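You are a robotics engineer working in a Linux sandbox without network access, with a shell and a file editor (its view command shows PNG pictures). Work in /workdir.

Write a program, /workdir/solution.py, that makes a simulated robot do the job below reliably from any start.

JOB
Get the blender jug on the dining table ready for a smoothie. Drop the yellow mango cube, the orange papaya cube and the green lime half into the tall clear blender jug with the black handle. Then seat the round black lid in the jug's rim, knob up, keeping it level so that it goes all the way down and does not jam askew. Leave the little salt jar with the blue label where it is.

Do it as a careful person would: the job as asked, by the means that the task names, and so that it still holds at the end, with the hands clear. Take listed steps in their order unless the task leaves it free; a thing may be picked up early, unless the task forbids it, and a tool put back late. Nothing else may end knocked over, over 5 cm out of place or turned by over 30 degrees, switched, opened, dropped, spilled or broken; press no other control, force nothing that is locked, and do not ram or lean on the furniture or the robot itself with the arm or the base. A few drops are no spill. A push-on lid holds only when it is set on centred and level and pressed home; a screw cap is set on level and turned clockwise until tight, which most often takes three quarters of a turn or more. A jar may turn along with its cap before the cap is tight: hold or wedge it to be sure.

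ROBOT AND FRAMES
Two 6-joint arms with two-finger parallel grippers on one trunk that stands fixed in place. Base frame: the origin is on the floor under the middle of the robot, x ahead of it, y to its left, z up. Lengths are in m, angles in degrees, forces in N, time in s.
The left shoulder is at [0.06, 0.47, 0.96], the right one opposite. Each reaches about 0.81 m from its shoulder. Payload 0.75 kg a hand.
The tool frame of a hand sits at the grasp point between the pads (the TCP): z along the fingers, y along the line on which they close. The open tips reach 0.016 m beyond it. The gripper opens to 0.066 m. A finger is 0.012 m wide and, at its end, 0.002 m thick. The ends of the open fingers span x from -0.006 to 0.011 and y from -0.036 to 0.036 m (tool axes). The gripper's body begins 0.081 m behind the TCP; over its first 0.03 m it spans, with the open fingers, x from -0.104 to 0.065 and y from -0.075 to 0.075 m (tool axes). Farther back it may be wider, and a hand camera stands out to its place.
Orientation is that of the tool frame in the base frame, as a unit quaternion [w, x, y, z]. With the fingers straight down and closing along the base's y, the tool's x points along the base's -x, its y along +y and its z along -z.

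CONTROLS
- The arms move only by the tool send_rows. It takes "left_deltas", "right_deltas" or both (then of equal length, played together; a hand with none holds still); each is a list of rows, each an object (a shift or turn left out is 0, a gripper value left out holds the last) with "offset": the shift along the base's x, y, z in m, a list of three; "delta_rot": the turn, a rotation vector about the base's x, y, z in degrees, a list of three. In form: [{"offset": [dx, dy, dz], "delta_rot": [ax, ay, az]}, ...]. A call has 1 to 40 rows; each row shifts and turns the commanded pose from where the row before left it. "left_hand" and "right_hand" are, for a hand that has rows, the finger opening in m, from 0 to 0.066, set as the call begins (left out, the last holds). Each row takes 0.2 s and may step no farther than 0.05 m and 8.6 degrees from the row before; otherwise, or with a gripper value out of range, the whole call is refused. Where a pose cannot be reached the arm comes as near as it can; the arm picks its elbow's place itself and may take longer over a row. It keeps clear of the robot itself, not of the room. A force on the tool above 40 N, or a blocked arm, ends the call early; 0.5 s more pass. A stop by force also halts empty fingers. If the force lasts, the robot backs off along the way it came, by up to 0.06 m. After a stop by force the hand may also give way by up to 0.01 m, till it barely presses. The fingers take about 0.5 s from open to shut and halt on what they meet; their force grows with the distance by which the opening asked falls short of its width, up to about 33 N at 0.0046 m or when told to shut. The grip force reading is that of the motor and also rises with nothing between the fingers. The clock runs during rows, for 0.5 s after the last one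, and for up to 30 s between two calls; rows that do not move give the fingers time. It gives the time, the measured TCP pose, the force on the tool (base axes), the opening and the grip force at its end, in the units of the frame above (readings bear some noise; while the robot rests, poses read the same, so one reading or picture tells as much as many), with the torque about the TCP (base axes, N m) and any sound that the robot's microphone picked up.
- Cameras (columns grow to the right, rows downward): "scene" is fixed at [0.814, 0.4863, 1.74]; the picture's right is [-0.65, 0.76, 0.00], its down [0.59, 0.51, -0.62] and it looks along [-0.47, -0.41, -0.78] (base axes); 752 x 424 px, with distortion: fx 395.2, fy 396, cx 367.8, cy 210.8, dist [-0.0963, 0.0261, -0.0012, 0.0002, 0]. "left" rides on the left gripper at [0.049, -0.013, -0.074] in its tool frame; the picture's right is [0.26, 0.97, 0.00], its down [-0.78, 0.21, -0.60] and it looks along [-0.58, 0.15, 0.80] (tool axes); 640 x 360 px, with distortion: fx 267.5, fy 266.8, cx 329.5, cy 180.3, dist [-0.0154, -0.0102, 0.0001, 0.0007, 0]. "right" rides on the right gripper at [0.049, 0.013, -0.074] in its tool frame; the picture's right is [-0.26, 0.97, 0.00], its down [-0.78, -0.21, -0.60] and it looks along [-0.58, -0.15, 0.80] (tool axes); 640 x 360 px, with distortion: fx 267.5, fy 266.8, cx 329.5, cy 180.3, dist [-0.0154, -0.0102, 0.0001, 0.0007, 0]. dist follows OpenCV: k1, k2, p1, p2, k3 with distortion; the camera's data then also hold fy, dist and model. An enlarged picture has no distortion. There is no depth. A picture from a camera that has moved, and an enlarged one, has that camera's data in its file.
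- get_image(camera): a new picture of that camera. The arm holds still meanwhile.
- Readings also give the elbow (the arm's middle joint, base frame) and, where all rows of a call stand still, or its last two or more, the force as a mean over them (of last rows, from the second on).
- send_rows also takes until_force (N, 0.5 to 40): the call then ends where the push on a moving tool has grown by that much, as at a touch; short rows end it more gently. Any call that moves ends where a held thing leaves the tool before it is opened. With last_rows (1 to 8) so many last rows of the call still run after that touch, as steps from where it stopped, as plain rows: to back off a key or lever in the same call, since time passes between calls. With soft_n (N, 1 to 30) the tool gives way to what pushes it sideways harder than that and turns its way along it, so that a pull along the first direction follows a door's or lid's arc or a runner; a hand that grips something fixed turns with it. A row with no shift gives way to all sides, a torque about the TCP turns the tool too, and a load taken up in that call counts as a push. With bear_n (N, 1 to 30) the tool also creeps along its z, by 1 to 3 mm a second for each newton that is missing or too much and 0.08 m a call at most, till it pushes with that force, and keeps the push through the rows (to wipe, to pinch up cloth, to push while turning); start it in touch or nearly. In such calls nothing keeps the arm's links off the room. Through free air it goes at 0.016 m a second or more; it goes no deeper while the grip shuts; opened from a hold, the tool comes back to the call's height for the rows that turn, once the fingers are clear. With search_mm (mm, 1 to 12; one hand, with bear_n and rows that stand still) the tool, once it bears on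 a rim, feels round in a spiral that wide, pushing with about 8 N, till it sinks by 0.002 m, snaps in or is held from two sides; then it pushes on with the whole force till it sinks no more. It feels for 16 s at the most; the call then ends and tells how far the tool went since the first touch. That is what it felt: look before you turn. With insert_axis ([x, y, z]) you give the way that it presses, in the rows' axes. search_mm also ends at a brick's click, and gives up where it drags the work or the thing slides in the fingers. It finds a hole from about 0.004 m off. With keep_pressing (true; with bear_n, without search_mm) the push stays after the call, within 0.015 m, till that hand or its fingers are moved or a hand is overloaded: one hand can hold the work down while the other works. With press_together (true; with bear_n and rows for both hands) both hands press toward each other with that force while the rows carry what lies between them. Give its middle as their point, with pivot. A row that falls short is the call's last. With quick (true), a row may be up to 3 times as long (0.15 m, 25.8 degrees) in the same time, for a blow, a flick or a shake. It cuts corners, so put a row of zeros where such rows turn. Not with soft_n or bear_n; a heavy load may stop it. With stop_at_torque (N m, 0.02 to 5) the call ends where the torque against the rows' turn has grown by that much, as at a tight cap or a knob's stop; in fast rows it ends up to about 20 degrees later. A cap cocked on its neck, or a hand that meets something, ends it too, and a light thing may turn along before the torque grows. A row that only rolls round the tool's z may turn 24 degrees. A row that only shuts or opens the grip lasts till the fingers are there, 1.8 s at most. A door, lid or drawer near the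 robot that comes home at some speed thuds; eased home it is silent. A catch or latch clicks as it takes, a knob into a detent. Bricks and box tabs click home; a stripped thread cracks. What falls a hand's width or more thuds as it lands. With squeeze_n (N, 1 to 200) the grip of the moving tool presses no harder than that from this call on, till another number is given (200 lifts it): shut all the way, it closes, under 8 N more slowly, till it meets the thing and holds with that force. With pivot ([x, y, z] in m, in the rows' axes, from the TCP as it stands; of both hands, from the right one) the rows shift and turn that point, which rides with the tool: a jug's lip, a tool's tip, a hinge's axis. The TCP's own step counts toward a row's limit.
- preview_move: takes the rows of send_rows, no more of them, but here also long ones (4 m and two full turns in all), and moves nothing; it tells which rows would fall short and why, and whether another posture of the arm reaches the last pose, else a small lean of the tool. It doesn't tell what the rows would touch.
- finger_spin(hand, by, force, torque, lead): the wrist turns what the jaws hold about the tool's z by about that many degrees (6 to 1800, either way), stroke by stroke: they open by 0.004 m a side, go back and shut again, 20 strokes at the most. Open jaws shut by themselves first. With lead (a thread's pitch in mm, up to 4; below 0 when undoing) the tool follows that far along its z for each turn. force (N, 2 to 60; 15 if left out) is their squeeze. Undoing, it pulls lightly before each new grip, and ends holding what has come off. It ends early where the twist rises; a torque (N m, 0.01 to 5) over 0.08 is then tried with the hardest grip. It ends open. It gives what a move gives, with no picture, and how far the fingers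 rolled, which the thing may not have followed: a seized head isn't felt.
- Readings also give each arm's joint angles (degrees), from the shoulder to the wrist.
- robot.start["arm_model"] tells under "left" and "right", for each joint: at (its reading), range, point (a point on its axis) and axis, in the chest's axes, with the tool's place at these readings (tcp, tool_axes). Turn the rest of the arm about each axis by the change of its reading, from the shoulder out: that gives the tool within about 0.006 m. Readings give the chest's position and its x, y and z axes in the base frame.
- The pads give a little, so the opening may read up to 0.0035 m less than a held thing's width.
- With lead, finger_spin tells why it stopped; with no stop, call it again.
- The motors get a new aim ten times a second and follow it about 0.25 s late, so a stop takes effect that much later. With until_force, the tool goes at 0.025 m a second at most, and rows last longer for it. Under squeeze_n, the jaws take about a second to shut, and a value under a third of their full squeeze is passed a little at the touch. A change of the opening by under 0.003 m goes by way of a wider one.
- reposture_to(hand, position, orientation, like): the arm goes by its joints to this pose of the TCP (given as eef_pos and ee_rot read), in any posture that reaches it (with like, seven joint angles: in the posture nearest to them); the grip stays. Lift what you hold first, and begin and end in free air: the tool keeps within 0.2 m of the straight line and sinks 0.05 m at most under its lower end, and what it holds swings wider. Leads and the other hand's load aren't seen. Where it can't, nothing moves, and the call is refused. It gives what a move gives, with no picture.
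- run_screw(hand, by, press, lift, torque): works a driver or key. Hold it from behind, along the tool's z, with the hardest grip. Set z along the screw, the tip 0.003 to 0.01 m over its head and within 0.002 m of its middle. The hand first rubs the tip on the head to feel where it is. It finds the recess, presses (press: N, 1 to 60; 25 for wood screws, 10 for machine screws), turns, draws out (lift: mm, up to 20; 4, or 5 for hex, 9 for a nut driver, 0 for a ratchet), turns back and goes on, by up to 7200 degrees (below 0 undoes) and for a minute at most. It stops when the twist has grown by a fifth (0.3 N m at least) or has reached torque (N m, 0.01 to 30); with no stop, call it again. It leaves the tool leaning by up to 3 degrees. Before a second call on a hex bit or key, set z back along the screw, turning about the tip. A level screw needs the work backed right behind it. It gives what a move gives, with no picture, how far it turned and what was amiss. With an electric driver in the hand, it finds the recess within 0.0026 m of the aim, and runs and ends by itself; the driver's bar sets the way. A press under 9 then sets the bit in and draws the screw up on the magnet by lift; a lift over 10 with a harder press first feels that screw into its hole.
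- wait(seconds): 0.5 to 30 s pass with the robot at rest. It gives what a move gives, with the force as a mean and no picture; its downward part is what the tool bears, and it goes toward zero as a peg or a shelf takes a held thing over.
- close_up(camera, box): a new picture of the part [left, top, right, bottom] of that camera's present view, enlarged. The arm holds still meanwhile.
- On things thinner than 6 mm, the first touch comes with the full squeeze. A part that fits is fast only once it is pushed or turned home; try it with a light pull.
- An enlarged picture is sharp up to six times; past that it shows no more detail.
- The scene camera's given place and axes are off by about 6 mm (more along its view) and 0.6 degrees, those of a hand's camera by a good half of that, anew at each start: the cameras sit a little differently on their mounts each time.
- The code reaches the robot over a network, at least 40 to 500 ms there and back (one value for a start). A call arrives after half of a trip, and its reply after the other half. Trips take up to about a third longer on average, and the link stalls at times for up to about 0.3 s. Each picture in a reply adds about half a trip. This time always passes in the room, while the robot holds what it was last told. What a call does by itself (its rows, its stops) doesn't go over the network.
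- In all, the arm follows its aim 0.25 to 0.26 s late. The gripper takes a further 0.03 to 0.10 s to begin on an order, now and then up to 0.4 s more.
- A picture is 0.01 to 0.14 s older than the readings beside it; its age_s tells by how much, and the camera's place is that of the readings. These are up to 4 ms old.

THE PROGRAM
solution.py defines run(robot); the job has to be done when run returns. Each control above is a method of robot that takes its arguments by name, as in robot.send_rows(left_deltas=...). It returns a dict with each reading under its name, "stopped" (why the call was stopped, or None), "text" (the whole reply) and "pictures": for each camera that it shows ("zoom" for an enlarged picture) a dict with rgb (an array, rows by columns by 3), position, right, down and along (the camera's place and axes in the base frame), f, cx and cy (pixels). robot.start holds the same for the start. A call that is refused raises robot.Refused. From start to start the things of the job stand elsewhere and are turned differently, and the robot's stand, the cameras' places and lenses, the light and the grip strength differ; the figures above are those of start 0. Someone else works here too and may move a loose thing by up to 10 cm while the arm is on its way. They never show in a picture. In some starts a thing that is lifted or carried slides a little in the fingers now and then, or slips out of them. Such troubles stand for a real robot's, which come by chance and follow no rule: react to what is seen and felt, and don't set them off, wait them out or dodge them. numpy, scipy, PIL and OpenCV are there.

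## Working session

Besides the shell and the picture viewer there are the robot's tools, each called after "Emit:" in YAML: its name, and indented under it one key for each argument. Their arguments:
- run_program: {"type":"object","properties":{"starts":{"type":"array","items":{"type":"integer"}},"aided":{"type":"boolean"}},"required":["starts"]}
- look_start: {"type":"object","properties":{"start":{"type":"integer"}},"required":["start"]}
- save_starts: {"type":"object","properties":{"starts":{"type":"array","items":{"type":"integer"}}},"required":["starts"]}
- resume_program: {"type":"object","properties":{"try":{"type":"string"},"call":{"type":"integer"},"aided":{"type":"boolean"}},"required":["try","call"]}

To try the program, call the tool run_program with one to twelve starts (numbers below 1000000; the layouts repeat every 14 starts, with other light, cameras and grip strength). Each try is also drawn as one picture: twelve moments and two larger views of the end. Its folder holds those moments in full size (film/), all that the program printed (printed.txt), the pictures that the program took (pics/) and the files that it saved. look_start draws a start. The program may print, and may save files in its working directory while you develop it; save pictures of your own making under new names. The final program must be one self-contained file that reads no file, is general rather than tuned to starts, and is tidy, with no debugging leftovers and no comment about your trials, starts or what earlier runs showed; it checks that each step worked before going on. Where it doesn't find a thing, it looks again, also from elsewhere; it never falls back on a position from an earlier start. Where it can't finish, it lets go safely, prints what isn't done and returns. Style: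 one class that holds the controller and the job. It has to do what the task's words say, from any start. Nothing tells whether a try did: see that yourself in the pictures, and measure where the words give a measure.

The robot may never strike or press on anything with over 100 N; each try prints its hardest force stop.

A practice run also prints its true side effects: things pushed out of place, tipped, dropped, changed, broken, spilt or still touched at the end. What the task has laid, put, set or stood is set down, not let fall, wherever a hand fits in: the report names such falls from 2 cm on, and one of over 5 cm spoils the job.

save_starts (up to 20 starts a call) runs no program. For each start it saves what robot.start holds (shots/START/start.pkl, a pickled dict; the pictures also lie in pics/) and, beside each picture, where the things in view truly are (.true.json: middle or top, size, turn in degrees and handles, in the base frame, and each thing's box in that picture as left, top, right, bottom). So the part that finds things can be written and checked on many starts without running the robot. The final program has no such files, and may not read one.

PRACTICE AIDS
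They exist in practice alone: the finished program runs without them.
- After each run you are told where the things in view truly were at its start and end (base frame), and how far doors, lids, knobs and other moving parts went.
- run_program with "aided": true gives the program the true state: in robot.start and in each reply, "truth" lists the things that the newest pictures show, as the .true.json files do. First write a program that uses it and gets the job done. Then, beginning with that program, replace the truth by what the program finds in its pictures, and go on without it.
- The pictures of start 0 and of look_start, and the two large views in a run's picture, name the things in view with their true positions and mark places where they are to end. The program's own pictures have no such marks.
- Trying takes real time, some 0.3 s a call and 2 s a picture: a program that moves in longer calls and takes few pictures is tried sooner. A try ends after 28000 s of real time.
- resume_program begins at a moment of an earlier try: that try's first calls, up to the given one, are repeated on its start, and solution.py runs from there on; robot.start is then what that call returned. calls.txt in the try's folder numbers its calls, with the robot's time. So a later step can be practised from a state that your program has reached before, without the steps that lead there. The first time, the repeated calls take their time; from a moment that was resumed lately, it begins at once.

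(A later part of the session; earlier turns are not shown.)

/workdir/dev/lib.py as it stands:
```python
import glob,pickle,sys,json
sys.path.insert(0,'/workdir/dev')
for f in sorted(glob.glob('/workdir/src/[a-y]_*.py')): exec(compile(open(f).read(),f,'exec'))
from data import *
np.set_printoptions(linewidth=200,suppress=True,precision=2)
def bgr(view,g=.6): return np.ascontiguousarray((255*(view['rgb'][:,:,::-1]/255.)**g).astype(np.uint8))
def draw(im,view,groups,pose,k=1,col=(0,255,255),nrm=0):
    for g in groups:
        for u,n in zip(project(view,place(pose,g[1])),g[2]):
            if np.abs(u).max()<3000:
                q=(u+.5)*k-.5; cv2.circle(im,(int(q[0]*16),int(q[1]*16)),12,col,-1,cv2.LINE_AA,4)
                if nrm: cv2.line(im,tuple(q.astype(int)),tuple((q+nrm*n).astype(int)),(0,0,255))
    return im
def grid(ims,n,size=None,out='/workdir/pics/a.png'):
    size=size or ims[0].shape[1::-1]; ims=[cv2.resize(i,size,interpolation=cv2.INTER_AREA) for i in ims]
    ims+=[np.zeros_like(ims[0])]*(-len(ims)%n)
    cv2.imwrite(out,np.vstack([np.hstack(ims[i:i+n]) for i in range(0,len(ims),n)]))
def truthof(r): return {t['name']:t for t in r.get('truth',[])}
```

```bash
cd /workdir; cat src/a_head.py src/b_shapes.py src/c_vision.py
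```

```text
"""Drops mango, papaya and lime into the blender jug and seats its lid.

The scene camera finds the things. Every grasp is then steered by the hand's
own camera, and the lid is steered into the rim by the other hand's camera and
the scene camera, each of which measures the lid against the jug in one picture.
Lengths are in metres and angles in radians.
"""
import collections
import heapq
import itertools

import cv2
import numpy as np
from scipy.spatial.transform import Rotation

DEG = np.pi / 180
UP = np.array([0.0, 0.0, 1.0])
HANDS = ("left", "right")
OTHER = {"left": "right", "right": "left"}
FRUITS = ("mango", "papaya", "lime")
HUES = {"mango": (27, 62), "papaya": (4, 27), "lime": (70, 135)}  # degrees, with the table taken as grey


# ---------------------------------------------------------------- shapes

def lathe(*profile, steps=72):
    """Points of a round part, from (radius, height) pairs."""
    a = np.arange(steps) * 2 * np.pi / steps
    return np.vstack([np.c_[r * np.cos(a), r * np.sin(a), np.full(steps, z)] for r, z in profile])


def rounded_box(size, radius):
    """Points of a box with round edges that stands on the origin."""
    ball = np.array([d for d in itertools.product((-1, 0, 1), repeat=3) if any(d)], float)
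    ball *= radius / np.linalg.norm(ball, axis=1)[:, None]
    corners = np.array(list(itertools.product((-1, 1), repeat=3))) * (np.array(size) / 2 - radius)
    return (corners[:, None] + ball).reshape(-1, 3) + UP * size[2] / 2


TABLE = 0.82  # nominal height; every close look measures it anew
WORK_AREA = np.array([[0.21, -0.45], [0.85, 0.58]])  # the part of the table that the arms can serve
JUG_HEIGHT, JUG_RADIUS, FOOT_HEIGHT = 0.205, 0.0692, 0.0326
PLUG_DEPTH, LID_RADIUS, KNOB_MIDDLE, KNOB_WIDTH = 0.012, 0.0731, 0.032, 0.050
JAR_HEIGHT, JAR_RADIUS = 0.085, 0.022
CUBES = [rounded_box(np.roll((0.028, 0.025, 0.022), k), 0.003) for k in range(3)]  # on each of its faces
DOME = lathe(*[(0.027 * np.cos(a), 0.027 * np.sin(a)) for a in np.arange(0, 90, 10) * DEG], steps=36)
DOMES = [DOME, DOME * (1, 1, -1) + UP * 0.027]  # cut side down and up
JAR_BODY = lathe(*[(0.016, z) for z in (0.015, 0.025, 0.035, 0.045, 0.055)], steps=12)
FOOT = lathe((0.0505, 0.0), (0.0505, FOOT_HEIGHT))
GLASS = lathe((0.0508, FOOT_HEIGHT), (0.061, 0.058), (JUG_RADIUS, JUG_HEIGHT))
RIM = lathe((0.069, JUG_HEIGHT))
HANDLE = np.array([(0.078, 0.177), (0.09, 0.177), (0.103, 0.173), (0.11, 0.16), (0.11, 0.145), (0.11, 0.13),
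                   (0.11, 0.115), (0.108, 0.1), (0.098, 0.088), (0.086, 0.082), (0.074, 0.078)])  # radius, height
LID = [lathe((0.0611, 0.0), (0.0611, PLUG_DEPTH)),
       lathe((0.072, PLUG_DEPTH), (LID_RADIUS, 0.0175), (LID_RADIUS, 0.0213), (0.0723, 0.0229), (0.025, 0.027)),
       lathe((0.025, 0.027), (0.025, 0.035), (0.022, 0.038))]

# A finger's outline as its hand's camera sees it, in the tool frame; y counts outward from the pad.
FINGER = np.array([(-0.0164, 0.0041, -0.03), (-0.001, 0.0, 0.015), (0.0085, 0.0, 0.015),
                   (0.0085, 0.002, 0.015), (0.0176, 0.0218, -0.03)])

# ---------------------------------------------------------------- pictures

# A pose fitted to a picture, with the share and the number of its edge points that were found there.
Fit = collections.namedtuple("Fit", "pose covariance share found score", defaults=(None, 0.0, 0, 0.0))


def unit(v):
    return v / np.linalg.norm(v, axis=-1, keepdims=True)


def turn(rotation_vector):
    return Rotation.from_rotvec(rotation_vector).as_matrix()


def place(pose, points):
    """Points of a shape in the base frame. A pose is a position, a lean about x and y, and a yaw."""
    return points @ (turn([pose[3], pose[4], 0]) @ turn(UP * pose[5])).T + pose[:3]


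def upright(position, yaw=0.0):
    return np.array([*position, 0.0, 0.0, yaw])


def make_view(picture):
    """A picture with its camera. 'hidden' marks the pixels that the robot itself covers."""
    u, _, v = np.linalg.svd(np.array([picture["right"], picture["down"], picture["along"]], float).T)
    rgb = np.asarray(picture["rgb"], np.float32)
    return {"rgb": rgb, "origin": np.array(picture["position"], float), "axes": u @ v,
            "f": np.array([picture["f"], picture.get("fy", picture["f"])], float),
            "centre": np.array([picture["cx"], picture["cy"]], float),
            "dist": np.array(picture.get("dist", np.zeros(5)), float),
            "log": np.log(cv2.GaussianBlur(rgb, (0, 0), 0.8) + 20),
            "hidden": np.zeros(rgb.shape[:2], np.uint8)}


def depth(view, points):
    return (points - view["origin"]) @ view["axes"][:, 2]


def project(view, points):
    p = (points - view["origin"]) @ view["axes"]
    x, y = np.moveaxis(p[..., :2] / np.maximum(p[..., 2:], 1e-3), -1, 0)
    k1, k2, p1, p2, k3 = view["dist"]
    r2 = np.minimum(x * x + y * y, 2.5)
    radial = 1 + r2 * (k1 + r2 * (k2 + r2 * k3))
    xy = np.clip(x * y, -1.5, 1.5)
    bent = np.stack([x * radial + 2 * p1 * xy + p2 * (r2 + 2 * np.minimum(x * x, r2)),
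                     y * radial + 2 * p2 * xy + p1 * (r2 + 2 * np.minimum(y * y, r2))], -1)
    return bent * view["f"] + view["centre"]


def sight_line(view, pixel):
    normalised = ((np.array(pixel, float) - view["centre"]) / view["f"]).reshape(1, 1, 2)
    return unit(view["axes"] @ [*cv2.undistortPoints(normalised, np.eye(3), view["dist"]).ravel(), 1.0])


def on_level(view, pixel, height):
    """Where a pixel's line of sight meets a level plane, or None."""
    line = sight_line(view, pixel)
    return view["origin"] + line * (height - view["origin"][2]) / line[2] if line[2] < -0.05 else None


def pixel_size(view, point):
    return max(depth(view, point), 0.03) / view["f"][0]


def sample(image, pixels):
    """Interpolated values at an array of rows by columns of pixel places."""
    return cv2.remap(image, np.clip(pixels, -1e4, 1e4).astype(np.float32), None, cv2.INTER_LINEAR,
                     borderMode=cv2.BORDER_REPLICATE)


def visible(view, pixels, border=2):
    height, width = view["hidden"].shape
    u, v = np.moveaxis(np.rint(np.clip(pixels, -1e4, 1e4)).astype(int), -1, 0)
    inside = (u >= border) & (u < width - border) & (v >= border) & (v < height - border)
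    return inside & (view["hidden"][np.clip(v, 0, height - 1), np.clip(u, 0, width - 1)] == 0)


def paint(view, mask, points, grow=0):
    """Fills the convex outline of the points into the mask."""
    points = points[depth(view, points) > 0.005]
    if len(points) >= 3:
        hull = cv2.convexHull(np.clip(project(view, points), -5000, 5000).astype(np.int32))
        cv2.fillConvexPoly(mask, hull, 1)
        if grow:
            cv2.polylines(mask, [hull], True, 1, 2 * int(grow) + 1)
    return mask


def outline(view, parts, pose, count):
    """Points of a shape that lie on its outline in the view, and the outward directions in the picture."""
    hulls = []
    for part in parts:
        part = part[depth(view, place(pose, part)) > 0.005]
        if len(part) >= 3:
            seen = (place(pose, part) - view["origin"]) @ view["axes"]
            ring = part[cv2.convexHull((1e3 * seen[:, :2] / seen[:, 2:]).astype(np.float32), returnPoints=False)[:, 0]]
            hulls.append((ring, project(view, place(pose, ring))))
    points, normals = [np.zeros((0, 3))], [np.zeros((0, 2))]
    for i, (ring, pixels) in enumerate(hulls):
        sides = np.roll(pixels, -1, 0) - pixels
        lengths = np.clip(np.linalg.norm(sides, axis=1), 1e-6, view["rgb"].shape[0])
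        at = np.interp((np.arange(count) + 0.5) / count * lengths.sum(), np.r_[0, np.cumsum(lengths)],
                       np.arange(len(ring) + 1))
        side = at.astype(int)
        on_ring = ring[side] + (np.roll(ring, -1, 0) - ring)[side] * (at - side)[:, None]
        free = np.ones(count, bool)
        for _, other in hulls[:i] + hulls[i + 1:]:
            other = other.astype(np.float32)
            free &= [cv2.pointPolygonTest(other, tuple(p), False) < 0 for p in project(view, place(pose, on_ring))]
        points.append(on_ring[free])
        normals.append(unit(sides[side][free] @ [[0, -1], [1, 0]] + 1e-9))
    return np.vstack(points), np.vstack(normals)


def edge_strength(view, kind, pixels, normals, reach):
    """How well each place along each normal shows an edge of that kind, from 0 to about 1."""
    steps = np.arange(-reach - 1, reach + 2)
    along = normals @ [[0, 1], [-1, 0]]
    spots = pixels[:, None] + steps[:, None] * normals[:, None]
    spread = (-4, -2, 0, 2, 4) if kind == "faint" else (-1, 0, 1)
    profile = np.mean([sample(view["log"], spots + k * along[:, None]) for k in spread], axis=0)
    slope = profile[:, 2:] - profile[:, :-2]
    if kind == "black":
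        strength = slope.mean(-1) / 0.25
    elif kind == "glossy":  # black, but it may mirror a window
        strength = np.hypot(np.maximum(slope.mean(-1) / 0.25, -slope.mean(-1) / 0.4),
                            np.maximum(slope[..., 0] - slope[..., 2], 0) / 0.1)
    elif kind == "faint":
        strength = np.hypot(slope.mean(-1) / 0.06, (slope[..., 0] - slope[..., 1]) / 0.025)
    else:
        strength = (slope[..., 2] - slope[..., 1 if kind == "lime" else 0]) / 0.3
    return np.log1p(np.maximum(strength, 0)) * visible(view, spots[:, 1:-1])


def fit_edges(view, edges, pose, prior, sigma, reach):
    """Refines a pose till the shape's edges lie on the picture's.

    edges(pose) lists (kind, points, normals); prior is the pose expected, sigma the spread of each of
    its numbers and reach the farthest that an edge is sought.
    """
    stiffness = np.diag(1 / np.square(sigma))
    for span in np.rint(np.geomspace(max(reach / pixel_size(view, pose[:3]), 4), 3, 5)).astype(int):
        groups = edges(pose)
        points, normals = (np.vstack([g[k] for g in groups]) for k in (1, 2))
        group = np.repeat(np.arange(len(groups)), [len(g[1]) for g in groups])
        pixels = project(view, place(pose, points))
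        shown = visible(view, pixels)
        if shown.sum() < 8:
            return Fit(pose)
        strength = np.vstack([edge_strength(view, g[0], pixels[group == i], g[2], span)
                              for i, g in enumerate(groups) if len(g[1])])
        jacobian = np.stack([((project(view, place(pose + 1e-5 * e, points)) - pixels) * normals).sum(1) / 1e-5
                             for e in np.eye(6)], 1)
        before, middle, after = strength[:, :-2], strength[:, 1:-1], strength[:, 2:]
        peak = (middle >= before) & (middle > after) & (middle > 0.15) & shown[:, None]
        offsets = np.arange(1 - span, span) + (after - before) / np.maximum(2 * (2 * middle - before - after), 1e-6)
        step, rows = np.zeros(6), np.arange(len(points))
        for width in np.geomspace(span * 0.7, max(span * 0.25, 1.0), 4):
            miss = offsets - (jacobian @ step)[:, None]
            best = np.argmax(peak * middle / (1 + (miss / width) ** 2), axis=1)
            weight = peak[rows, best] * np.minimum(middle[rows, best], 1) / (1 + (miss[rows, best] / width) ** 2) ** 2
            weighted = jacobian.T * weight / (2 * width) ** 2
            covariance = np.linalg.inv(weighted @ jacobian + stiffness)
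            step = covariance @ (weighted @ np.where(weight > 0, offsets[rows, best], 0) + stiffness @ (prior - pose))
        pose = pose + step
    found = peak[rows, best] & (np.abs(miss[rows, best]) < 1.5) & (middle[rows, best] > 0.3)
    share = found.sum() / (shown.sum() + 5)
    return Fit(pose, covariance, share, found.sum(), share ** 2 * np.minimum(middle[rows, best], 1.5)[found].sum())


def best_fit(view, edges, guesses, sigma, reach, retries=12):
    """The best fit from several first poses; while it is poorly supported, also from poses around it."""
    fits = [(fit_edges(view, edges, guess, guess, sigma, reach), guess) for guess in guesses]
    if not fits:
        return Fit(None)
    best, prior = max(fits, key=lambda pair: pair[0].score)
    for k, scatter in enumerate(np.random.default_rng(0).normal(size=(retries, 6)) * sigma):
        if best.share >= 0.8:
            break
        start = prior + 0.7 * scatter if k % 2 else best.pose + 0.35 * scatter
        best = max(best, fit_edges(view, edges, start, prior, sigma, reach), key=lambda fit: fit.score)
    return best


def lid_edges(view, with_knob=False):
    def edges(pose):
        groups = [("glossy", *outline(view, LID, pose, 120))]
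        return groups + [("faint", *outline(view, LID[2:], pose, 40))] if with_knob else groups
    return edges


def jug_edges(view):
    return lambda pose: [("black", *outline(view, [FOOT], pose, 60)), ("faint", *outline(view, [GLASS], pose, 120)),
                         ("faint", *outline(view, [RIM], pose, 60))]


def fruit_edges(view, name, shape):
    return lambda pose: [(name, *outline(view, [shape], pose, 60))]


def finger_outline(side, opening):
    return (FINGER + (0, opening / 2, 0)) * (1, side, 1)


def finger_edges(view, opening):
    """The fingers' edges, for a view whose camera is given in the tool frame."""
    groups = []
    for side in (1, -1):
        corners = finger_outline(side, opening)
        for k, count in ((0, 14), (1, 5), (3, 14)):
            edge = corners[k + 1] - corners[k]
            points = corners[k] + np.linspace(0.12, 0.88, count)[:, None] * edge
            along = project(view, points + 0.01 * edge) - project(view, points)
            groups.append(("black", points, unit(along @ [[0, -1], [1, 0]]) * side))
    return lambda pose: groups
```

```bash
cd /workdir; cat src/d_find.py src/e_arm.py; cat dev/build.sh; cat dev/tail.py 2>/dev/null || ls dev
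```

```text
# ---------------------------------------------------------------- finding things

def in_work_area(points):
    return np.all((points[..., :2] > WORK_AREA[0]) & (points[..., :2] < WORK_AREA[1]), axis=-1)


def relative_colours(view):
    """The picture divided by the table's colour in it, or None where too little of the table shows."""
    height, width = view["hidden"].shape
    pixels = np.stack(np.meshgrid(np.arange(4, width, 8), np.arange(4, height, 8)), -1).reshape(-1, 2)
    lines = np.c_[(pixels - view["centre"]) / view["f"], np.ones(len(pixels))] @ view["axes"].T
    hits = view["origin"] + lines * (TABLE - view["origin"][2]) / np.minimum(lines[:, 2:], -1e-3)
    pixels = pixels[in_work_area(hits) & visible(view, pixels)]
    if len(pixels) < 40:
        return None
    colours = view["rgb"][pixels[:, 1], pixels[:, 0]]
    low, high = np.percentile(colours.sum(1), [40, 85])
    table = np.median(colours[(colours.sum(1) >= low) & (colours.sum(1) <= high)], axis=0) + 1
    return (cv2.GaussianBlur(view["rgb"], (0, 0), 0.7) / table).astype(np.float32)


def true_area(view, pixel_count, point):
    """The area, square to the line of sight, of a patch of pixels that shows something at a point."""
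    return pixel_count * pixel_size(view, point) ** 2 * depth(view, point) / np.linalg.norm(point - view["origin"])


def is_salt_cap(view, relative, pixel, pixel_count, brightness):
    """Whether a yellow patch is the salt jar's cap, which is duller than the mango and has blue and white under it."""
    top = on_level(view, pixel, TABLE + JAR_HEIGHT)
    if top is None:
        return False
    pixels = project(view, JAR_BODY + [*top[:2], TABLE])
    red, _, blue = sample(relative, pixels[None])[0].T
    shown = visible(view, pixels)
    label = shown & ((blue > 1.5 * red) & (blue > 0.5) | (blue > red) & (blue > 1.45))
    may_be_as_large = true_area(view, pixel_count, top) > 6e-4 or not visible(view, pixel, border=10)
    bluish = np.where(shown, (blue > 1.15 * red) & (blue > 0.45), may_be_as_large)
    return label.mean() > 0.15 or (bluish.mean() > 0.12 and brightness < 1.33)


def colour_patches(view, least_saturation=0.5):
    """The names and middles of the coloured things in the work area, the largest first."""
    relative = relative_colours(view)
    if relative is None:
        return []
    hue, saturation, value = cv2.split(cv2.cvtColor(relative, cv2.COLOR_RGB2HSV))
    patches = []
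    for colour, (low, high) in HUES.items():
        vivid = (saturation > least_saturation) & (value > 0.33)
        if colour == "lime":  # its cut side is pale
            vivid |= (saturation > 0.17) & (value > 1.25)
        mask = (vivid & (hue > low) & (hue <= high)).astype(np.uint8)
        count, labels, stats, middles = cv2.connectedComponentsWithStats(
            cv2.morphologyEx(mask, cv2.MORPH_OPEN, np.ones((3, 3))))
        for k in range(1, count):
            spot, pixel_count = on_level(view, middles[k], TABLE + 0.011), stats[k, cv2.CC_STAT_AREA]
            area = 0.0 if spot is None else true_area(view, pixel_count, spot)
            if not 1.5e-4 < area < 4e-3 or np.mean(saturation[labels == k] > least_saturation) < 0.05:
                continue
            name, brightness = colour, np.percentile(value[labels == k], 85)
            if colour == "mango" and is_salt_cap(view, relative, middles[k], pixel_count, brightness):
                name, spot = "salt", on_level(view, middles[k], TABLE + JAR_HEIGHT - 0.006)
            if in_work_area(spot) and brightness > (0.5 if name in ("lime", "salt") else 0.75):
                patches.append((area, name, spot))
    return [patch[1:] for patch in sorted(patches, key=lambda patch: -patch[0])]


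def held_fruit(view, name, near):
    """Where a picture shows a fruit that is held near a point, or None. The fingers may cut it into pieces."""
    relative, (low, high) = relative_colours(view), HUES[name]
    if relative is None:
        return None
    hue, saturation, value = cv2.split(cv2.cvtColor(relative, cv2.COLOR_RGB2HSV))
    pixels = np.argwhere((hue > low) & (hue <= high) & (saturation > 0.6) & (value > 0.45))[:, ::-1]
    pixels = pixels[np.linalg.norm(pixels - project(view, near), axis=1) * pixel_size(view, near) < 0.055]
    if true_area(view, len(pixels), near) < 6e-5:
        return None
    middle, radius = cv2.minEnclosingCircle(pixels.astype(np.float32))
    return on_level(view, middle, near[2]) if 0.009 < radius * pixel_size(view, near) < 0.034 else None


def standing(point, yaw=0.0):
    """The pose of a thing that stands on the table under a point."""
    return upright([*point[:2], TABLE], yaw)


def is_in_jug(view, point, jug):
    """Whether the line of sight through a point passes the bottom of the jug's inside."""
    line = point - view["origin"]
    inside = view["origin"] + line * (jug[2] + FOOT_HEIGHT + 0.015 - view["origin"][2]) / line[2]
    return np.linalg.norm(inside[:2] - jug[:2]) < 0.058


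def dark_places(view, parts, area, count):
    """The places on the table, within the area, where a shape best covers something black."""
    grey = view["log"].mean(-1)
    shifts = np.array([(x, y, 0.0) for x in range(-6, 6) for y in range(-6, 6)]) * 0.01
    scores, spots = [], []
    for middle in itertools.product(*[np.arange(low + 0.06, high + 0.06, 0.12) for low, high in np.transpose(area)]):
        pose = upright([*middle, TABLE])
        if depth(view, pose[:3]) > 0.05:
            points, normals = outline(view, parts, pose, 40)
            pixels = project(view, place(pose, points) + shifts[:, None])
            across = normals * 0.008 / pixel_size(view, pose[:3])
            contrast = np.clip((sample(grey, pixels + across) - sample(grey, pixels - across)) / 0.4, -0.5, 1)
            scores.extend((contrast * visible(view, pixels)).mean(1))
            spots.extend(pose[:3] + shifts)
    best = []
    for k in np.argsort(scores)[::-1]:
        if len(best) == count or scores[k] < 0.1:
            break
        if all(np.linalg.norm(spots[k] - other) > 0.025 for other in best):
            best.append(spots[k])
    return best


def handle_directions(view, pose):
    """The directions from the jug's axis in which the picture shows, or may hide, the black handle."""
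    yaws = np.arange(0, 360, 6) * DEG
    points = np.stack([np.outer(np.cos(yaws), HANDLE[:, 0]), np.outer(np.sin(yaws), HANDLE[:, 0]),
                       np.tile(HANDLE[:, 1], (len(yaws), 1))], -1)
    pixels = project(view, place(pose, points))
    across = unit(np.gradient(pixels, axis=1) + 1e-9) @ [[0, 1], [-1, 0]] / pixel_size(view, pose[:3])
    grey = view["log"].mean(-1)
    middle = np.min([sample(grey, pixels + k * across) for k in (-0.003, 0, 0.003)], axis=0)
    ridge = np.minimum(sample(grey, pixels + 0.016 * across), sample(grey, pixels - 0.016 * across)) - middle
    score = np.where(visible(view, pixels), np.clip(ridge / 0.3, 0, 1), 0.5).mean(1)
    return yaws[score > score.max() - 0.15] if score.max() > 0.4 else yaws


# ---------------------------------------------------------------- arms

SHOULDERS = {"left": np.array([0.06, 0.47, 0.96]), "right": np.array([0.06, -0.47, 0.96])}
UPPER_ARM, FOREARM, HAND = np.array([0.06, 0.0, 0.3]), 0.3, 0.1997
REACH = 0.596  # shoulder to wrist, short of the stretched arm
EASY_ELBOW = 48 * DEG  # any straighter and the joints' friction reads as a large force on the tool
JOINT_LIMITS = np.array([[-110, -100, 15, -70, -100, -160], [110, 66, 172, 70, 121, 160]]) * DEG
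LEVERS = np.array([0.55, 0.5, 0.35, 0.25, 0.25, 0.25])  # travel of the hand for each radian of a joint
# Reading less command of each joint after it has turned forward and backward; refined with every move.
LAG = np.array([[-0.15, -0.6, -0.1, -0.15, -0.2, -0.15], [0.15, 1.4, 0.9, 0.15, 0.2, 0.15]]) * DEG
OPEN = 0.066
PADS = np.array([0.003, 0.0, 0.008])  # the middle between the fingertips, in the tool frame
# Balls (x, y, z, radius) in the tool frame that cover the fingers, their rail, the cameras and the motor.
HAND_BALLS = np.array(
    [(x, side * y, z, r) for side in (1, -1) for x, y, z, r in (
        (0.003, 0.035, 0.009, 0.008), (0.002, 0.04, -0.01, 0.014), (0.0, 0.047, -0.035, 0.022),
        (0.0, 0.05, -0.065, 0.026), (0.0, 0.052, -0.097, 0.027), (0.048, 0.01, -0.086, 0.019))]
    + [(0.02, 0.0, -0.105, 0.032), (-0.03, 0.0, -0.11, 0.036), (-0.072, 0.0, -0.11, 0.04),
       (0.0, 0.0, -0.145, 0.042), (0.0, 0.0, -0.19, 0.042)])


def tool_axes(azimuth, tilt):
    """Fingers tilted from straight down toward an azimuth, closing on a level line."""
    return Rotation.from_euler("ZY", [azimuth, np.pi - tilt]).as_matrix()


def bearing(hand, point):
    return np.arctan2(point[1] - SHOULDERS[hand][1], point[0] - SHOULDERS[hand][0])


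def level_direction(azimuth):
    return np.array([np.cos(azimuth), np.sin(azimuth), 0.0])


def arm_frames(hand, joints):
    """Elbows, wrists, grasp points and tool axes for rows of joint angles."""
    joints = np.atleast_2d(joints)
    elbow = SHOULDERS[hand] + Rotation.from_euler("ZY", joints[:, :2]).apply(UPPER_ARM)
    forearm = Rotation.from_euler("ZY", np.c_[joints[:, 0], joints[:, 1] + joints[:, 2]])
    wrist = elbow + forearm.apply(UP * FOREARM)
    axes = (forearm * Rotation.from_euler("ZYZ", joints[:, 3:])).as_matrix()
    return elbow, wrist, wrist + HAND * axes[:, :, 2], axes


def tool_pose(hand, joints):
    return [frames[0] for frames in arm_frames(hand, joints)[2:]]


def joint_angles(hand, position, axes, twist):
    """The joint angles for a tool pose, with the forearm's twist given."""
    wrist = position - HAND * axes[:, 2] - SHOULDERS[hand]
    upper, crook = np.linalg.norm(UPPER_ARM), np.arctan2(UPPER_ARM[0], UPPER_ARM[2])
    bend = np.arccos(np.clip((wrist @ wrist - upper ** 2 - FOREARM ** 2) / (2 * upper * FOREARM), -1, 1))
    lean = np.arctan2(np.hypot(*wrist[:2]), wrist[2]) - np.arctan2(np.sin(bend), upper / FOREARM + np.cos(bend))
    base = np.arctan2(wrist[1], wrist[0])
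    rest = Rotation.from_euler("ZYZ", [base, lean + bend, twist]).as_matrix().T @ axes
    pitch = np.arctan2(rest[0, 2], rest[2, 2])
    rest = turn([0, -pitch, 0]) @ rest
    return np.array([base, lean - crook, bend + crook, twist, pitch, np.arctan2(rest[1, 0], rest[0, 0])])


def reaching(hand, position, axes):
    """Joint angles that reach a pose within the limits and without twisting a straight wrist, or None."""
    if np.linalg.norm(position - HAND * axes[:, 2] - SHOULDERS[hand]) > REACH:
        return None
    joints = joint_angles(hand, position, axes, 0.0)
    ahead, aside, _ = Rotation.from_euler("ZY", [joints[0], joints[1] + joints[2]]).inv().apply(axes[:, 2])
    if abs(aside) > 0.002:
        if abs(ahead) < 0.2:
            return None
        joints = joint_angles(hand, position, axes, np.arctan(aside / ahead))
    return joints if np.all((joints > JOINT_LIMITS[0]) & (joints < JOINT_LIMITS[1])) else None


def reaching_upright(hand, position, least_tilt=0.0, easy_tilt=70 * DEG):
    """Joint angles that reach a place with the fingers tilted outward no more than need be, or None.

    Up to the easy tilt, the fingers rather tilt more than the arm stretches.
    """
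    for tilt in np.arange(least_tilt, 88 * DEG, 2 * DEG):
        joints = reaching(hand, position, tool_axes(bearing(hand, position), tilt))
        if joints is not None and (joints[2] > EASY_ELBOW or tilt > easy_tilt):
            return joints
    return None


def strain(joints):
    """How far an arm is stretched, from 0 with an easy elbow to 1 at its reach, for rows of joint angles."""
    return ((EASY_ELBOW - np.atleast_2d(joints)[:, 2]).clip(0) / (16 * DEG)) ** 2


def arm_balls(hand, joints, load):
    """Middles and radii of the balls that cover an arm and its load, for rows of joint angles."""
    elbow, wrist, position, axes = arm_frames(hand, joints)
    balls = np.vstack([HAND_BALLS, load])
    shares = np.linspace(0, 1, 7)[:-1, None]
    middles = [position[:, None] + balls[:, :3] @ axes.transpose(0, 2, 1),
               elbow[:, None] + shares * (wrist - elbow)[:, None],
               SHOULDERS[hand] + shares * (elbow - SHOULDERS[hand])[:, None]]
    return np.concatenate(middles, axis=1), np.r_[balls[:, 3], np.full(12, 0.042)]


def travel(change):
    """How far the hand goes, roughly, for changes of the joint angles."""
    return np.max(np.abs(change) * LEVERS, axis=-1)


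def rows_between(hand, start, end):
    """Rows for send_rows that take the commanded pose from one set of joint angles to another."""
    for count in itertools.count(1):
        _, _, positions, axes = arm_frames(hand, np.linspace(start, end, count + 1))
        shifts = np.diff(positions, axis=0)
        turns = Rotation.from_matrix(axes[1:] @ axes[:-1].transpose(0, 2, 1)).as_rotvec(degrees=True)
        if np.linalg.norm(shifts, axis=1).max() < 0.048 and np.linalg.norm(turns, axis=1).max() < 8.4:
            return [{"offset": shift.tolist(), "delta_rot": rotation.tolist()} for shift, rotation in zip(shifts, turns)]
#!/bin/bash
cd /workdir; cat src/[a-y]_*.py > solution.py
[ "$1" = final ] || cat dev/tail.py >> solution.py
python3 -m py_compile solution.py && wc -l solution.py; rm -rf __pycache__


# ======================= development tracing (not part of the final program)
import pickle as _pk, time as _time
np.set_printoptions(linewidth=220, suppress=True, precision=4)
_print, _out = print, None
def print(*a):
    _print(*a, file=_out)
class _Rec:
    def __init__(s, robot):
        s.r, s.start, s.Refused, s.log, s.T, s.n, s.np = robot, robot.start, robot.Refused, [], {}, 0, 0
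        s.keep('start', {}, robot.start)
    def keep(s, name, kw, r):
        q = dict(r)
        if q.get('pictures'):
            q['pictures'] = {c: dict(p, rgb=None) for c, p in q['pictures'].items()}
            s.np += 1
        s.log.append((name, kw, q))
        for t in r.get('truth') or []: s.T[t['name'].split()[-1] if 'blender' in t['name'] else t['name'].split()[0]] = t
    def __getattr__(s, name):
        def call(**kw):
            old = dict(s.T); r = getattr(s.r, name)(**kw); s.n += 1; s.keep(name, kw, r)
            if r.get('stopped'): print(f'   !! call {s.n} STOPPED', r['stopped'][:150])
            if r.get('heard'):
                text = ''
                if 'jug' in old:
                    j = old['jug']; ax = np.array(j['centre'][:2]) - .0253 * level_direction(j['yaw'] * DEG)[:2]
                    for k in FRUITS:
                        if k in old and old[k]['centre'][2] > 1.0:
                            text = f"DROP {k} z {old[k]['centre'][2]} r {1e3*np.linalg.norm(old[k]['centre'][:2]-ax):.0f} tilt {old[k]['tilt']} jug moved {_mm(np.subtract(s.T['jug']['centre'], j['centre']))}"
                print(f'   .. call {s.n} heard', r['heard'], text)
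            return r
        return call
def _true(job, name):
    t = job.robot.T.get(name)
    if t is None: return None
    c = np.array(t['centre'], float)
    if name == 'jug': c -= 0.0253 * level_direction(t['yaw'] * DEG)
    c[2] = t['foot_top_z'][0] if name != 'lid' else c[2] - .0195
    return c
def _mm(v): return '(' + ' '.join(f'{1e3*x:.1f}' for x in v) + ')'
def _dg(v): return '(' + ' '.join(f'{x/DEG:.1f}' for x in v) + ')'
def _wrap(name, fmt):
    f = getattr(SmoothieJob, name)
    def g(self, *a, **k):
        n0 = self.robot.n; r = f(self, *a, **k); text = fmt(self, r, n0, *a, **k)
        if text: print(f'[{self.robot.n:3d} t{self.state["time"]:5.1f}] {name} {text}')
        return r
    setattr(SmoothieJob, name, g)
def _err(j, n, p):
    t = _true(j, n); return _mm(p[:3] - t) if t is not None else _mm(p[:3])
_last = [None]
def _bf(*a, _f=best_fit, **k):
    r = _f(*a, **k); _last.append(r); return r
best_fit = _bf
def _mv(j, r, n0, h, goal, tol=.006, *a, **k):
    if goal is None: return f'{h[0]} NO GOAL'
    e = j.pose(h)[0] - tool_pose(h, goal)[0]
    if not r or j.robot.n - n0 > 3 or np.linalg.norm(e) > tol: return f'{h[0]} ok={r} calls {j.robot.n-n0} at {_mm(j.pose(h)[0])} err {_mm(e)}'
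_wrap('move', _mv)
_wrap('survey', lambda j, r, n0, *a: (' '.join(f'{n}{_err(j,n,p)}' for n, p in j.things.items()) + f' shift {_mm(j.scene_shift)} h{len(j.handle)}' if a else '') + (f' LOST {j.lost}' if j.lost else ''))
_wrap('find', lambda j, r, n0, n, *a, **k: f'{n} -> {r} calls {j.robot.n-n0} in_jug {j.in_jug}' if not r or j.robot.n - n0 > 2 else '')
def _lc(j, r, n0, h, n, sp):
    if r is None: return f'{h[0]} {n} NOT SEEN {_last[-1].share:.2f} {_last[-1].found}'
    p, R = j.pose(h); old = j.things[n]; j.things[n] = r; m = (j.grasp_point(n, R) - p) @ R; j.things[n] = old
    return f'{h[0]} {n} tilt {np.arccos(min(1,-R[2,2]))/DEG:.0f} in tool {_mm(m)} vs true {_err(j,n,r)} lean/yaw {_dg(r[3:])} share {max(f.share for f in _last[-(1 if n=="lid" else 2 if n=="lime" else 3):]):.2f}'
_wrap('look_closely', _lc)
_wrap('grip', lambda j, r, n0, h, n: f'{n} -> {r} width {j.state[h+"_gripper_width"]}')
_wrap('release', lambda j, r, n0, h: f'{h[0]} at {_mm(j.pose(h)[0])} tilt {np.arccos(-j.pose(h)[1][2,2])/DEG:.0f} jug est {_err(j,"jug",j.things["jug"])} shift {_mm(j.scene_shift)}')
_wrap('rim_from_fruit', lambda j, r, n0, h: f'correction {_mm(r - j.things["jug"][:3] - JUG_HEIGHT * UP)} tool-rim {_mm(j.pose(h)[0] - r)}' + (f' TRUE {_mm(j.robot.T[j.held[h]]["centre"] - _true(j, "jug") - JUG_HEIGHT * UP)}' if j.robot.T else ''))
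_wrap('put_down', lambda j, r, n0, *a: f'-> {r}')
_wrap('take', lambda j, r, n0, h, n, t: '' if r else f'{n} FAILED')
_wrap('post_watcher', lambda j, r, n0, h: ' '.join(f'{c} {_err(j,"jug",p)} {_dg(p[3:5])}' for c, p in j.jug_seen_by.items()) + ' ' + ' '.join(f'{f.share:.2f}/{f.found}' for f in _last[-2:]))
_parts = []
def _mi(j, r, n0, c, *a):
    _parts.append(f'{c[0]} ' + ('None' if r is None else f'{_mm(r[0][:3])}{_dg(r[0][3:])}') + ' ' + ' '.join(f'{f.share:.2f}/{f.found}' for f in _last[-2:]))
_wrap('measure_in', _mi)
def _ml(j, r, n0, *a):
    t = f' TRUE {_mm(_true(j,"lid")-_true(j,"jug")-SEAT)} tilt {j.robot.T["lid"]["tilt"]}' if 'lid' in j.robot.T else ''
    s = ('None' if r is None else f'{_mm(r[:3])}{_dg(r[3:])}') + t + ' | ' + ' | '.join(_parts); _parts.clear(); return s
_wrap('measure_lid', _ml)
_wrap('line_up_lid', lambda j, r, n0, h: '' if r else 'FAILED')
_wrap('press_lid_home', lambda j, r, n0, h: f'-> {r}')
def run(robot):
    global _out
    _out = open('trace.txt', 'w'); rec = _Rec(robot)
    try:
        job = SmoothieJob(rec); job.run(); print('pictures', rec.np, 'calls', rec.n, 'time', job.state['time'])
    finally:
        _pk.dump(rec.log, open('log.pkl', 'wb'))
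        _out.close()
        for line in open('trace.txt'):
            if any(w in line for w in ('!!', 'FAILED', 'NOT SEEN', 'NO GOAL', 'put_down', 'None', 'Not ', 'The lid', 'pictures', '-> False', 'ok=False', 'refused')) or 'DROP' in line and '(0.0 0.0 0.0)' not in line: _print(line.rstrip()[:130])
```

```bash
cd /workdir; ls runs | tail -15; grep -n -A12 post_watcher runs/017_start2/trace.txt | cut -c1-230; echo; grep -n -B6 -A8 "grip lid" runs/017_start33/trace.txt | cut -c1-200; cat dev/t11.py dev/show.py
```

```text
016_start5
016_start6
016_start8
017_start19
017_start2
017_start24
017_start27
017_start33
017_start48
017_start53
017_start55
017_start6
017_start63
017_start76
017_start77
35:[ 97 t143.6] post_watcher scene (3.0 -7.2 -0.7) (0.4 -0.3) left (394.4 -440.2 5.0) (9.5 0.5) 0.90/220 0.62/152
36-[101 t151.5] measure_lid (1.1 -3.3 44.8)(-0.8 -0.2) TRUE (0.4 -6.9 43.5) tilt 1 | s (1.1 -3.3 44.8)(-0.8 -0.2) 0.95/89 0.83/134 | l None 0.83/134 0.00/0
37-[105 t155.6] measure_lid (-0.8 0.7 18.9)(0.2 0.0) TRUE (-1.6 -2.9 17.5) tilt 0 | s (-0.8 0.7 18.9)(0.2 0.0) 0.95/89 0.87/104 | l None 0.87/104 0.60/15
38-[108 t160.1] measure_lid (1.0 1.0 2.4)(0.3 -0.0) TRUE (0.4 -2.9 0.5) tilt 1 | s (1.0 1.0 2.4)(0.3 -0.0) 0.95/89 0.90/96 | l None 0.90/96 0.66/21
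39-[111 t163.0] measure_lid (0.1 0.5 1.9)(-0.0 0.2) TRUE (0.4 -2.9 -0.5) tilt 0 | s (0.1 0.5 1.9)(-0.0 0.2) 0.95/89 0.90/96 | l None 0.90/96 0.63/27
40-[112 t165.2] press_lid_home -> True
41-[113 t166.5] release r at (490.6 57.0 1065.9) tilt 53 jug est (3.3 -6.2 1.7) shift (3.8 0.4 -3.4)
42-[117 t173.6] measure_lid (0.3 0.0 0.7)(-0.4 0.1) TRUE (-0.6 -1.9 -0.5) tilt 0 | s (0.3 0.0 0.7)(-0.4 0.1) 0.93/116 0.87/92 | l None 0.87/92 0.41/78
43-The lid is seated.
44-pictures 53 calls 118 time 178.6

28-   .. call 67 heard thud DROP lime z 1.034 r 28 tilt 30 jug moved (0.0 0.0 0.0)
29-[ 67 t114.1] release l at (474.7 136.7 1044.8) tilt 30 jug est (-1.8 2.4 0.0) shift (-2.4 1.6 -3.7)
30-[ 75 t130.2] look_closely l lid tilt 54 in tool (-18.7 2.5 119.1) vs true (6.9 -0.5 10.2) lean/yaw (-3.2 0.7 -0.0) share 0.74
31-[ 78 t136.6] look_closely l lid tilt 59 in tool (2.8 -0.5 38.8) vs true (6.5 1.7 8.4) lean/yaw (-3.6 1.0 -0.0) share 0.87
32-[ 81 t141.0] look_closely l lid tilt 59 in tool (0.6 -1.8 0.2) vs true (5.8 1.4 7.7) lean/yaw (-2.3 1.9 0.0) share 0.72
33-[ 84 t148.6] release l at (371.1 -202.1 920.3) tilt 59 jug est (1.8 -1.3 0.0) shift (-0.2 -2.3 -3.7)
34:[ 84 t148.6] grip lid -> False width 0.0659
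35-[ 84 t148.6] take lid FAILED
36-[ 90 t166.0] look_closely l lid tilt 55 in tool (-13.4 -0.5 115.6) vs true (6.4 0.1 9.6) lean/yaw (-3.2 0.9 0.0) share 0.77
37-[ 93 t171.8] look_closely l lid tilt 55 in tool (1.4 -1.8 39.5) vs true (5.1 0.8 8.1) lean/yaw (-3.3 1.5 -0.0) share 0.72
38-[ 95 t177.2] look_closely l lid tilt 55 in tool (-0.7 -0.3 0.6) vs true (4.9 0.5 7.8) lean/yaw (-2.9 1.5 -0.0) share 0.76
39:[ 97 t182.8] grip lid -> True width 0.0498
40-[105 t197.9] post_watcher scene (1.8 -1.2 1.3) (0.4 0.1) right (-2.6 7.1 4.7) (1.6 1.5) 0.84/206 0.79/194
41-[109 t204.8] measure_lid (0.8 -2.9 38.2)(1.2 -0.1) TRUE (1.7 -3.9 39.5) tilt 0 | s (-1.3 -3.1 35.9)(1.9 0.0) 0.92/93 0.88/149 | r (-0.5 -3.9 39.0)(0.5 0.1) 0.93/104 0.77/145
42-[113 t208.1] measure_lid (-0.6 -1.5 18.6)(-0.3 -0.1) TRUE (-0.3 -1.9 19.5) tilt 1 | s (-3.6 -1.7 15.4)(0.5 -0.1) 0.91/92 0.88/135 | r (-1.5 -2.2 19.2)(-1.0 0.0) 0.93/99 0.78/136
43-[120 t213.9] measure_lid (-0.7 0.2 17.7)(0.0 0.1) TRUE (-0.3 -0.9 18.5) tilt 1 | s (-2.6 0.0 15.7)(0.7 0.0) 0.91/90 0.87/130 | r (-1.6 -0.5 18.4)(-0.6 0.4) 0.93/99 0.73/129
44-[123 t216.9] measure_lid (-0.4 -0.8 -1.2)(0.7 -0.1) TRUE (0.7 -1.9 -0.5) tilt 0 | s (-1.2 -0.8 -1.9)(1.3 0.0) 0.87/86 0.85/110 | r (0.9 0.3 -2.3)(0.1 -0.4) 0.91/94 0.74/102
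45-[126 t219.0] measure_lid (1.0 -1.5 -1.2)(0.9 -0.1) TRUE (1.7 -1.9 -0.5) tilt 0 | s (0.8 -1.4 -1.4)(1.5 -0.0) 0.87/86 0.85/109 | r (2.3 -0.5 -2.4)(0.2 -0.4) 0.91/94 0.72/100
46-[127 t220.7] press_lid_home -> True
47-[128 t222.1] release l at (502.3 136.2 1063.7) tilt 57 jug est (4.5 2.8 7.4) shift (-0.1 -2.8 -3.7)
from show import *
def job_at(L,n):
    class R: start=L[0][2]
    j=SmoothieJob(R)
    for h in HANDS: j.look(h,pic(L,0,h))
    j.state=[x[2] for x in L[:n+1] if 'left_eef_pos' in x[2]][-1]
    return j
def truth_at(L,n):
    T={}
    for x in L[:n+1]:
        for t in x[2].get('truth') or []: T[t['name'].split()[-1] if 'blender' in t['name'] else t['name'].split()[0]]=t
    return T
if __name__=='__main__':
    L=load('011_start10')
    for n in (10,12,20,36):
        j=job_at(L,n); v=j.view_of('left',pic(L,n)); print(n,[(p[0],p[1].round(3)) for p in colour_patches(v)])
# usage: show.py run call call ... : pictures taken at those calls
from lib import *
def load(run):
    d=(glob.glob(f'/workdir/runs/{run}/') or glob.glob(f'/workdir/runs/{run}*/'))[0]; L=pickle.load(open(d+'log.pkl','rb'))
    files=[f for f in sorted(glob.glob(d+'pics/*.png')) if not os.path.basename(f).startswith('000')]
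    for n,x in enumerate(L):
        for c,p in (x[2].get('pictures') or {}).items(): p['file']=d+f'pics/000_{c}.png' if n==0 else files.pop(0)
    return L
def filled(p): return dict(p,rgb=cv2.imread(p['file'])[:,:,::-1].copy())
def pic(L,n,cam=None):
    P=L[n][2]['pictures']; return filled(P[cam] if cam else list(P.values())[0])
if __name__=='__main__':
    L=load(sys.argv[1]); ims=[]
    if len(sys.argv)==2: print(' '.join(f"{n}:{x[0][0]}{x[1].get('camera','')[:1]}" for n,x in enumerate(L) if x[2].get('pictures'))); sys.exit()
    for a in sys.argv[2:]:
        im=bgr(make_view(pic(L,int(a),'scene' if a=='0' else None)),.75); cv2.putText(im,a,(5,25),0,.8,(0,255,255),2); ims.append(im)
    grid(ims,min(3,len(ims)) if len(ims)!=4 else 2,(640,360))
```

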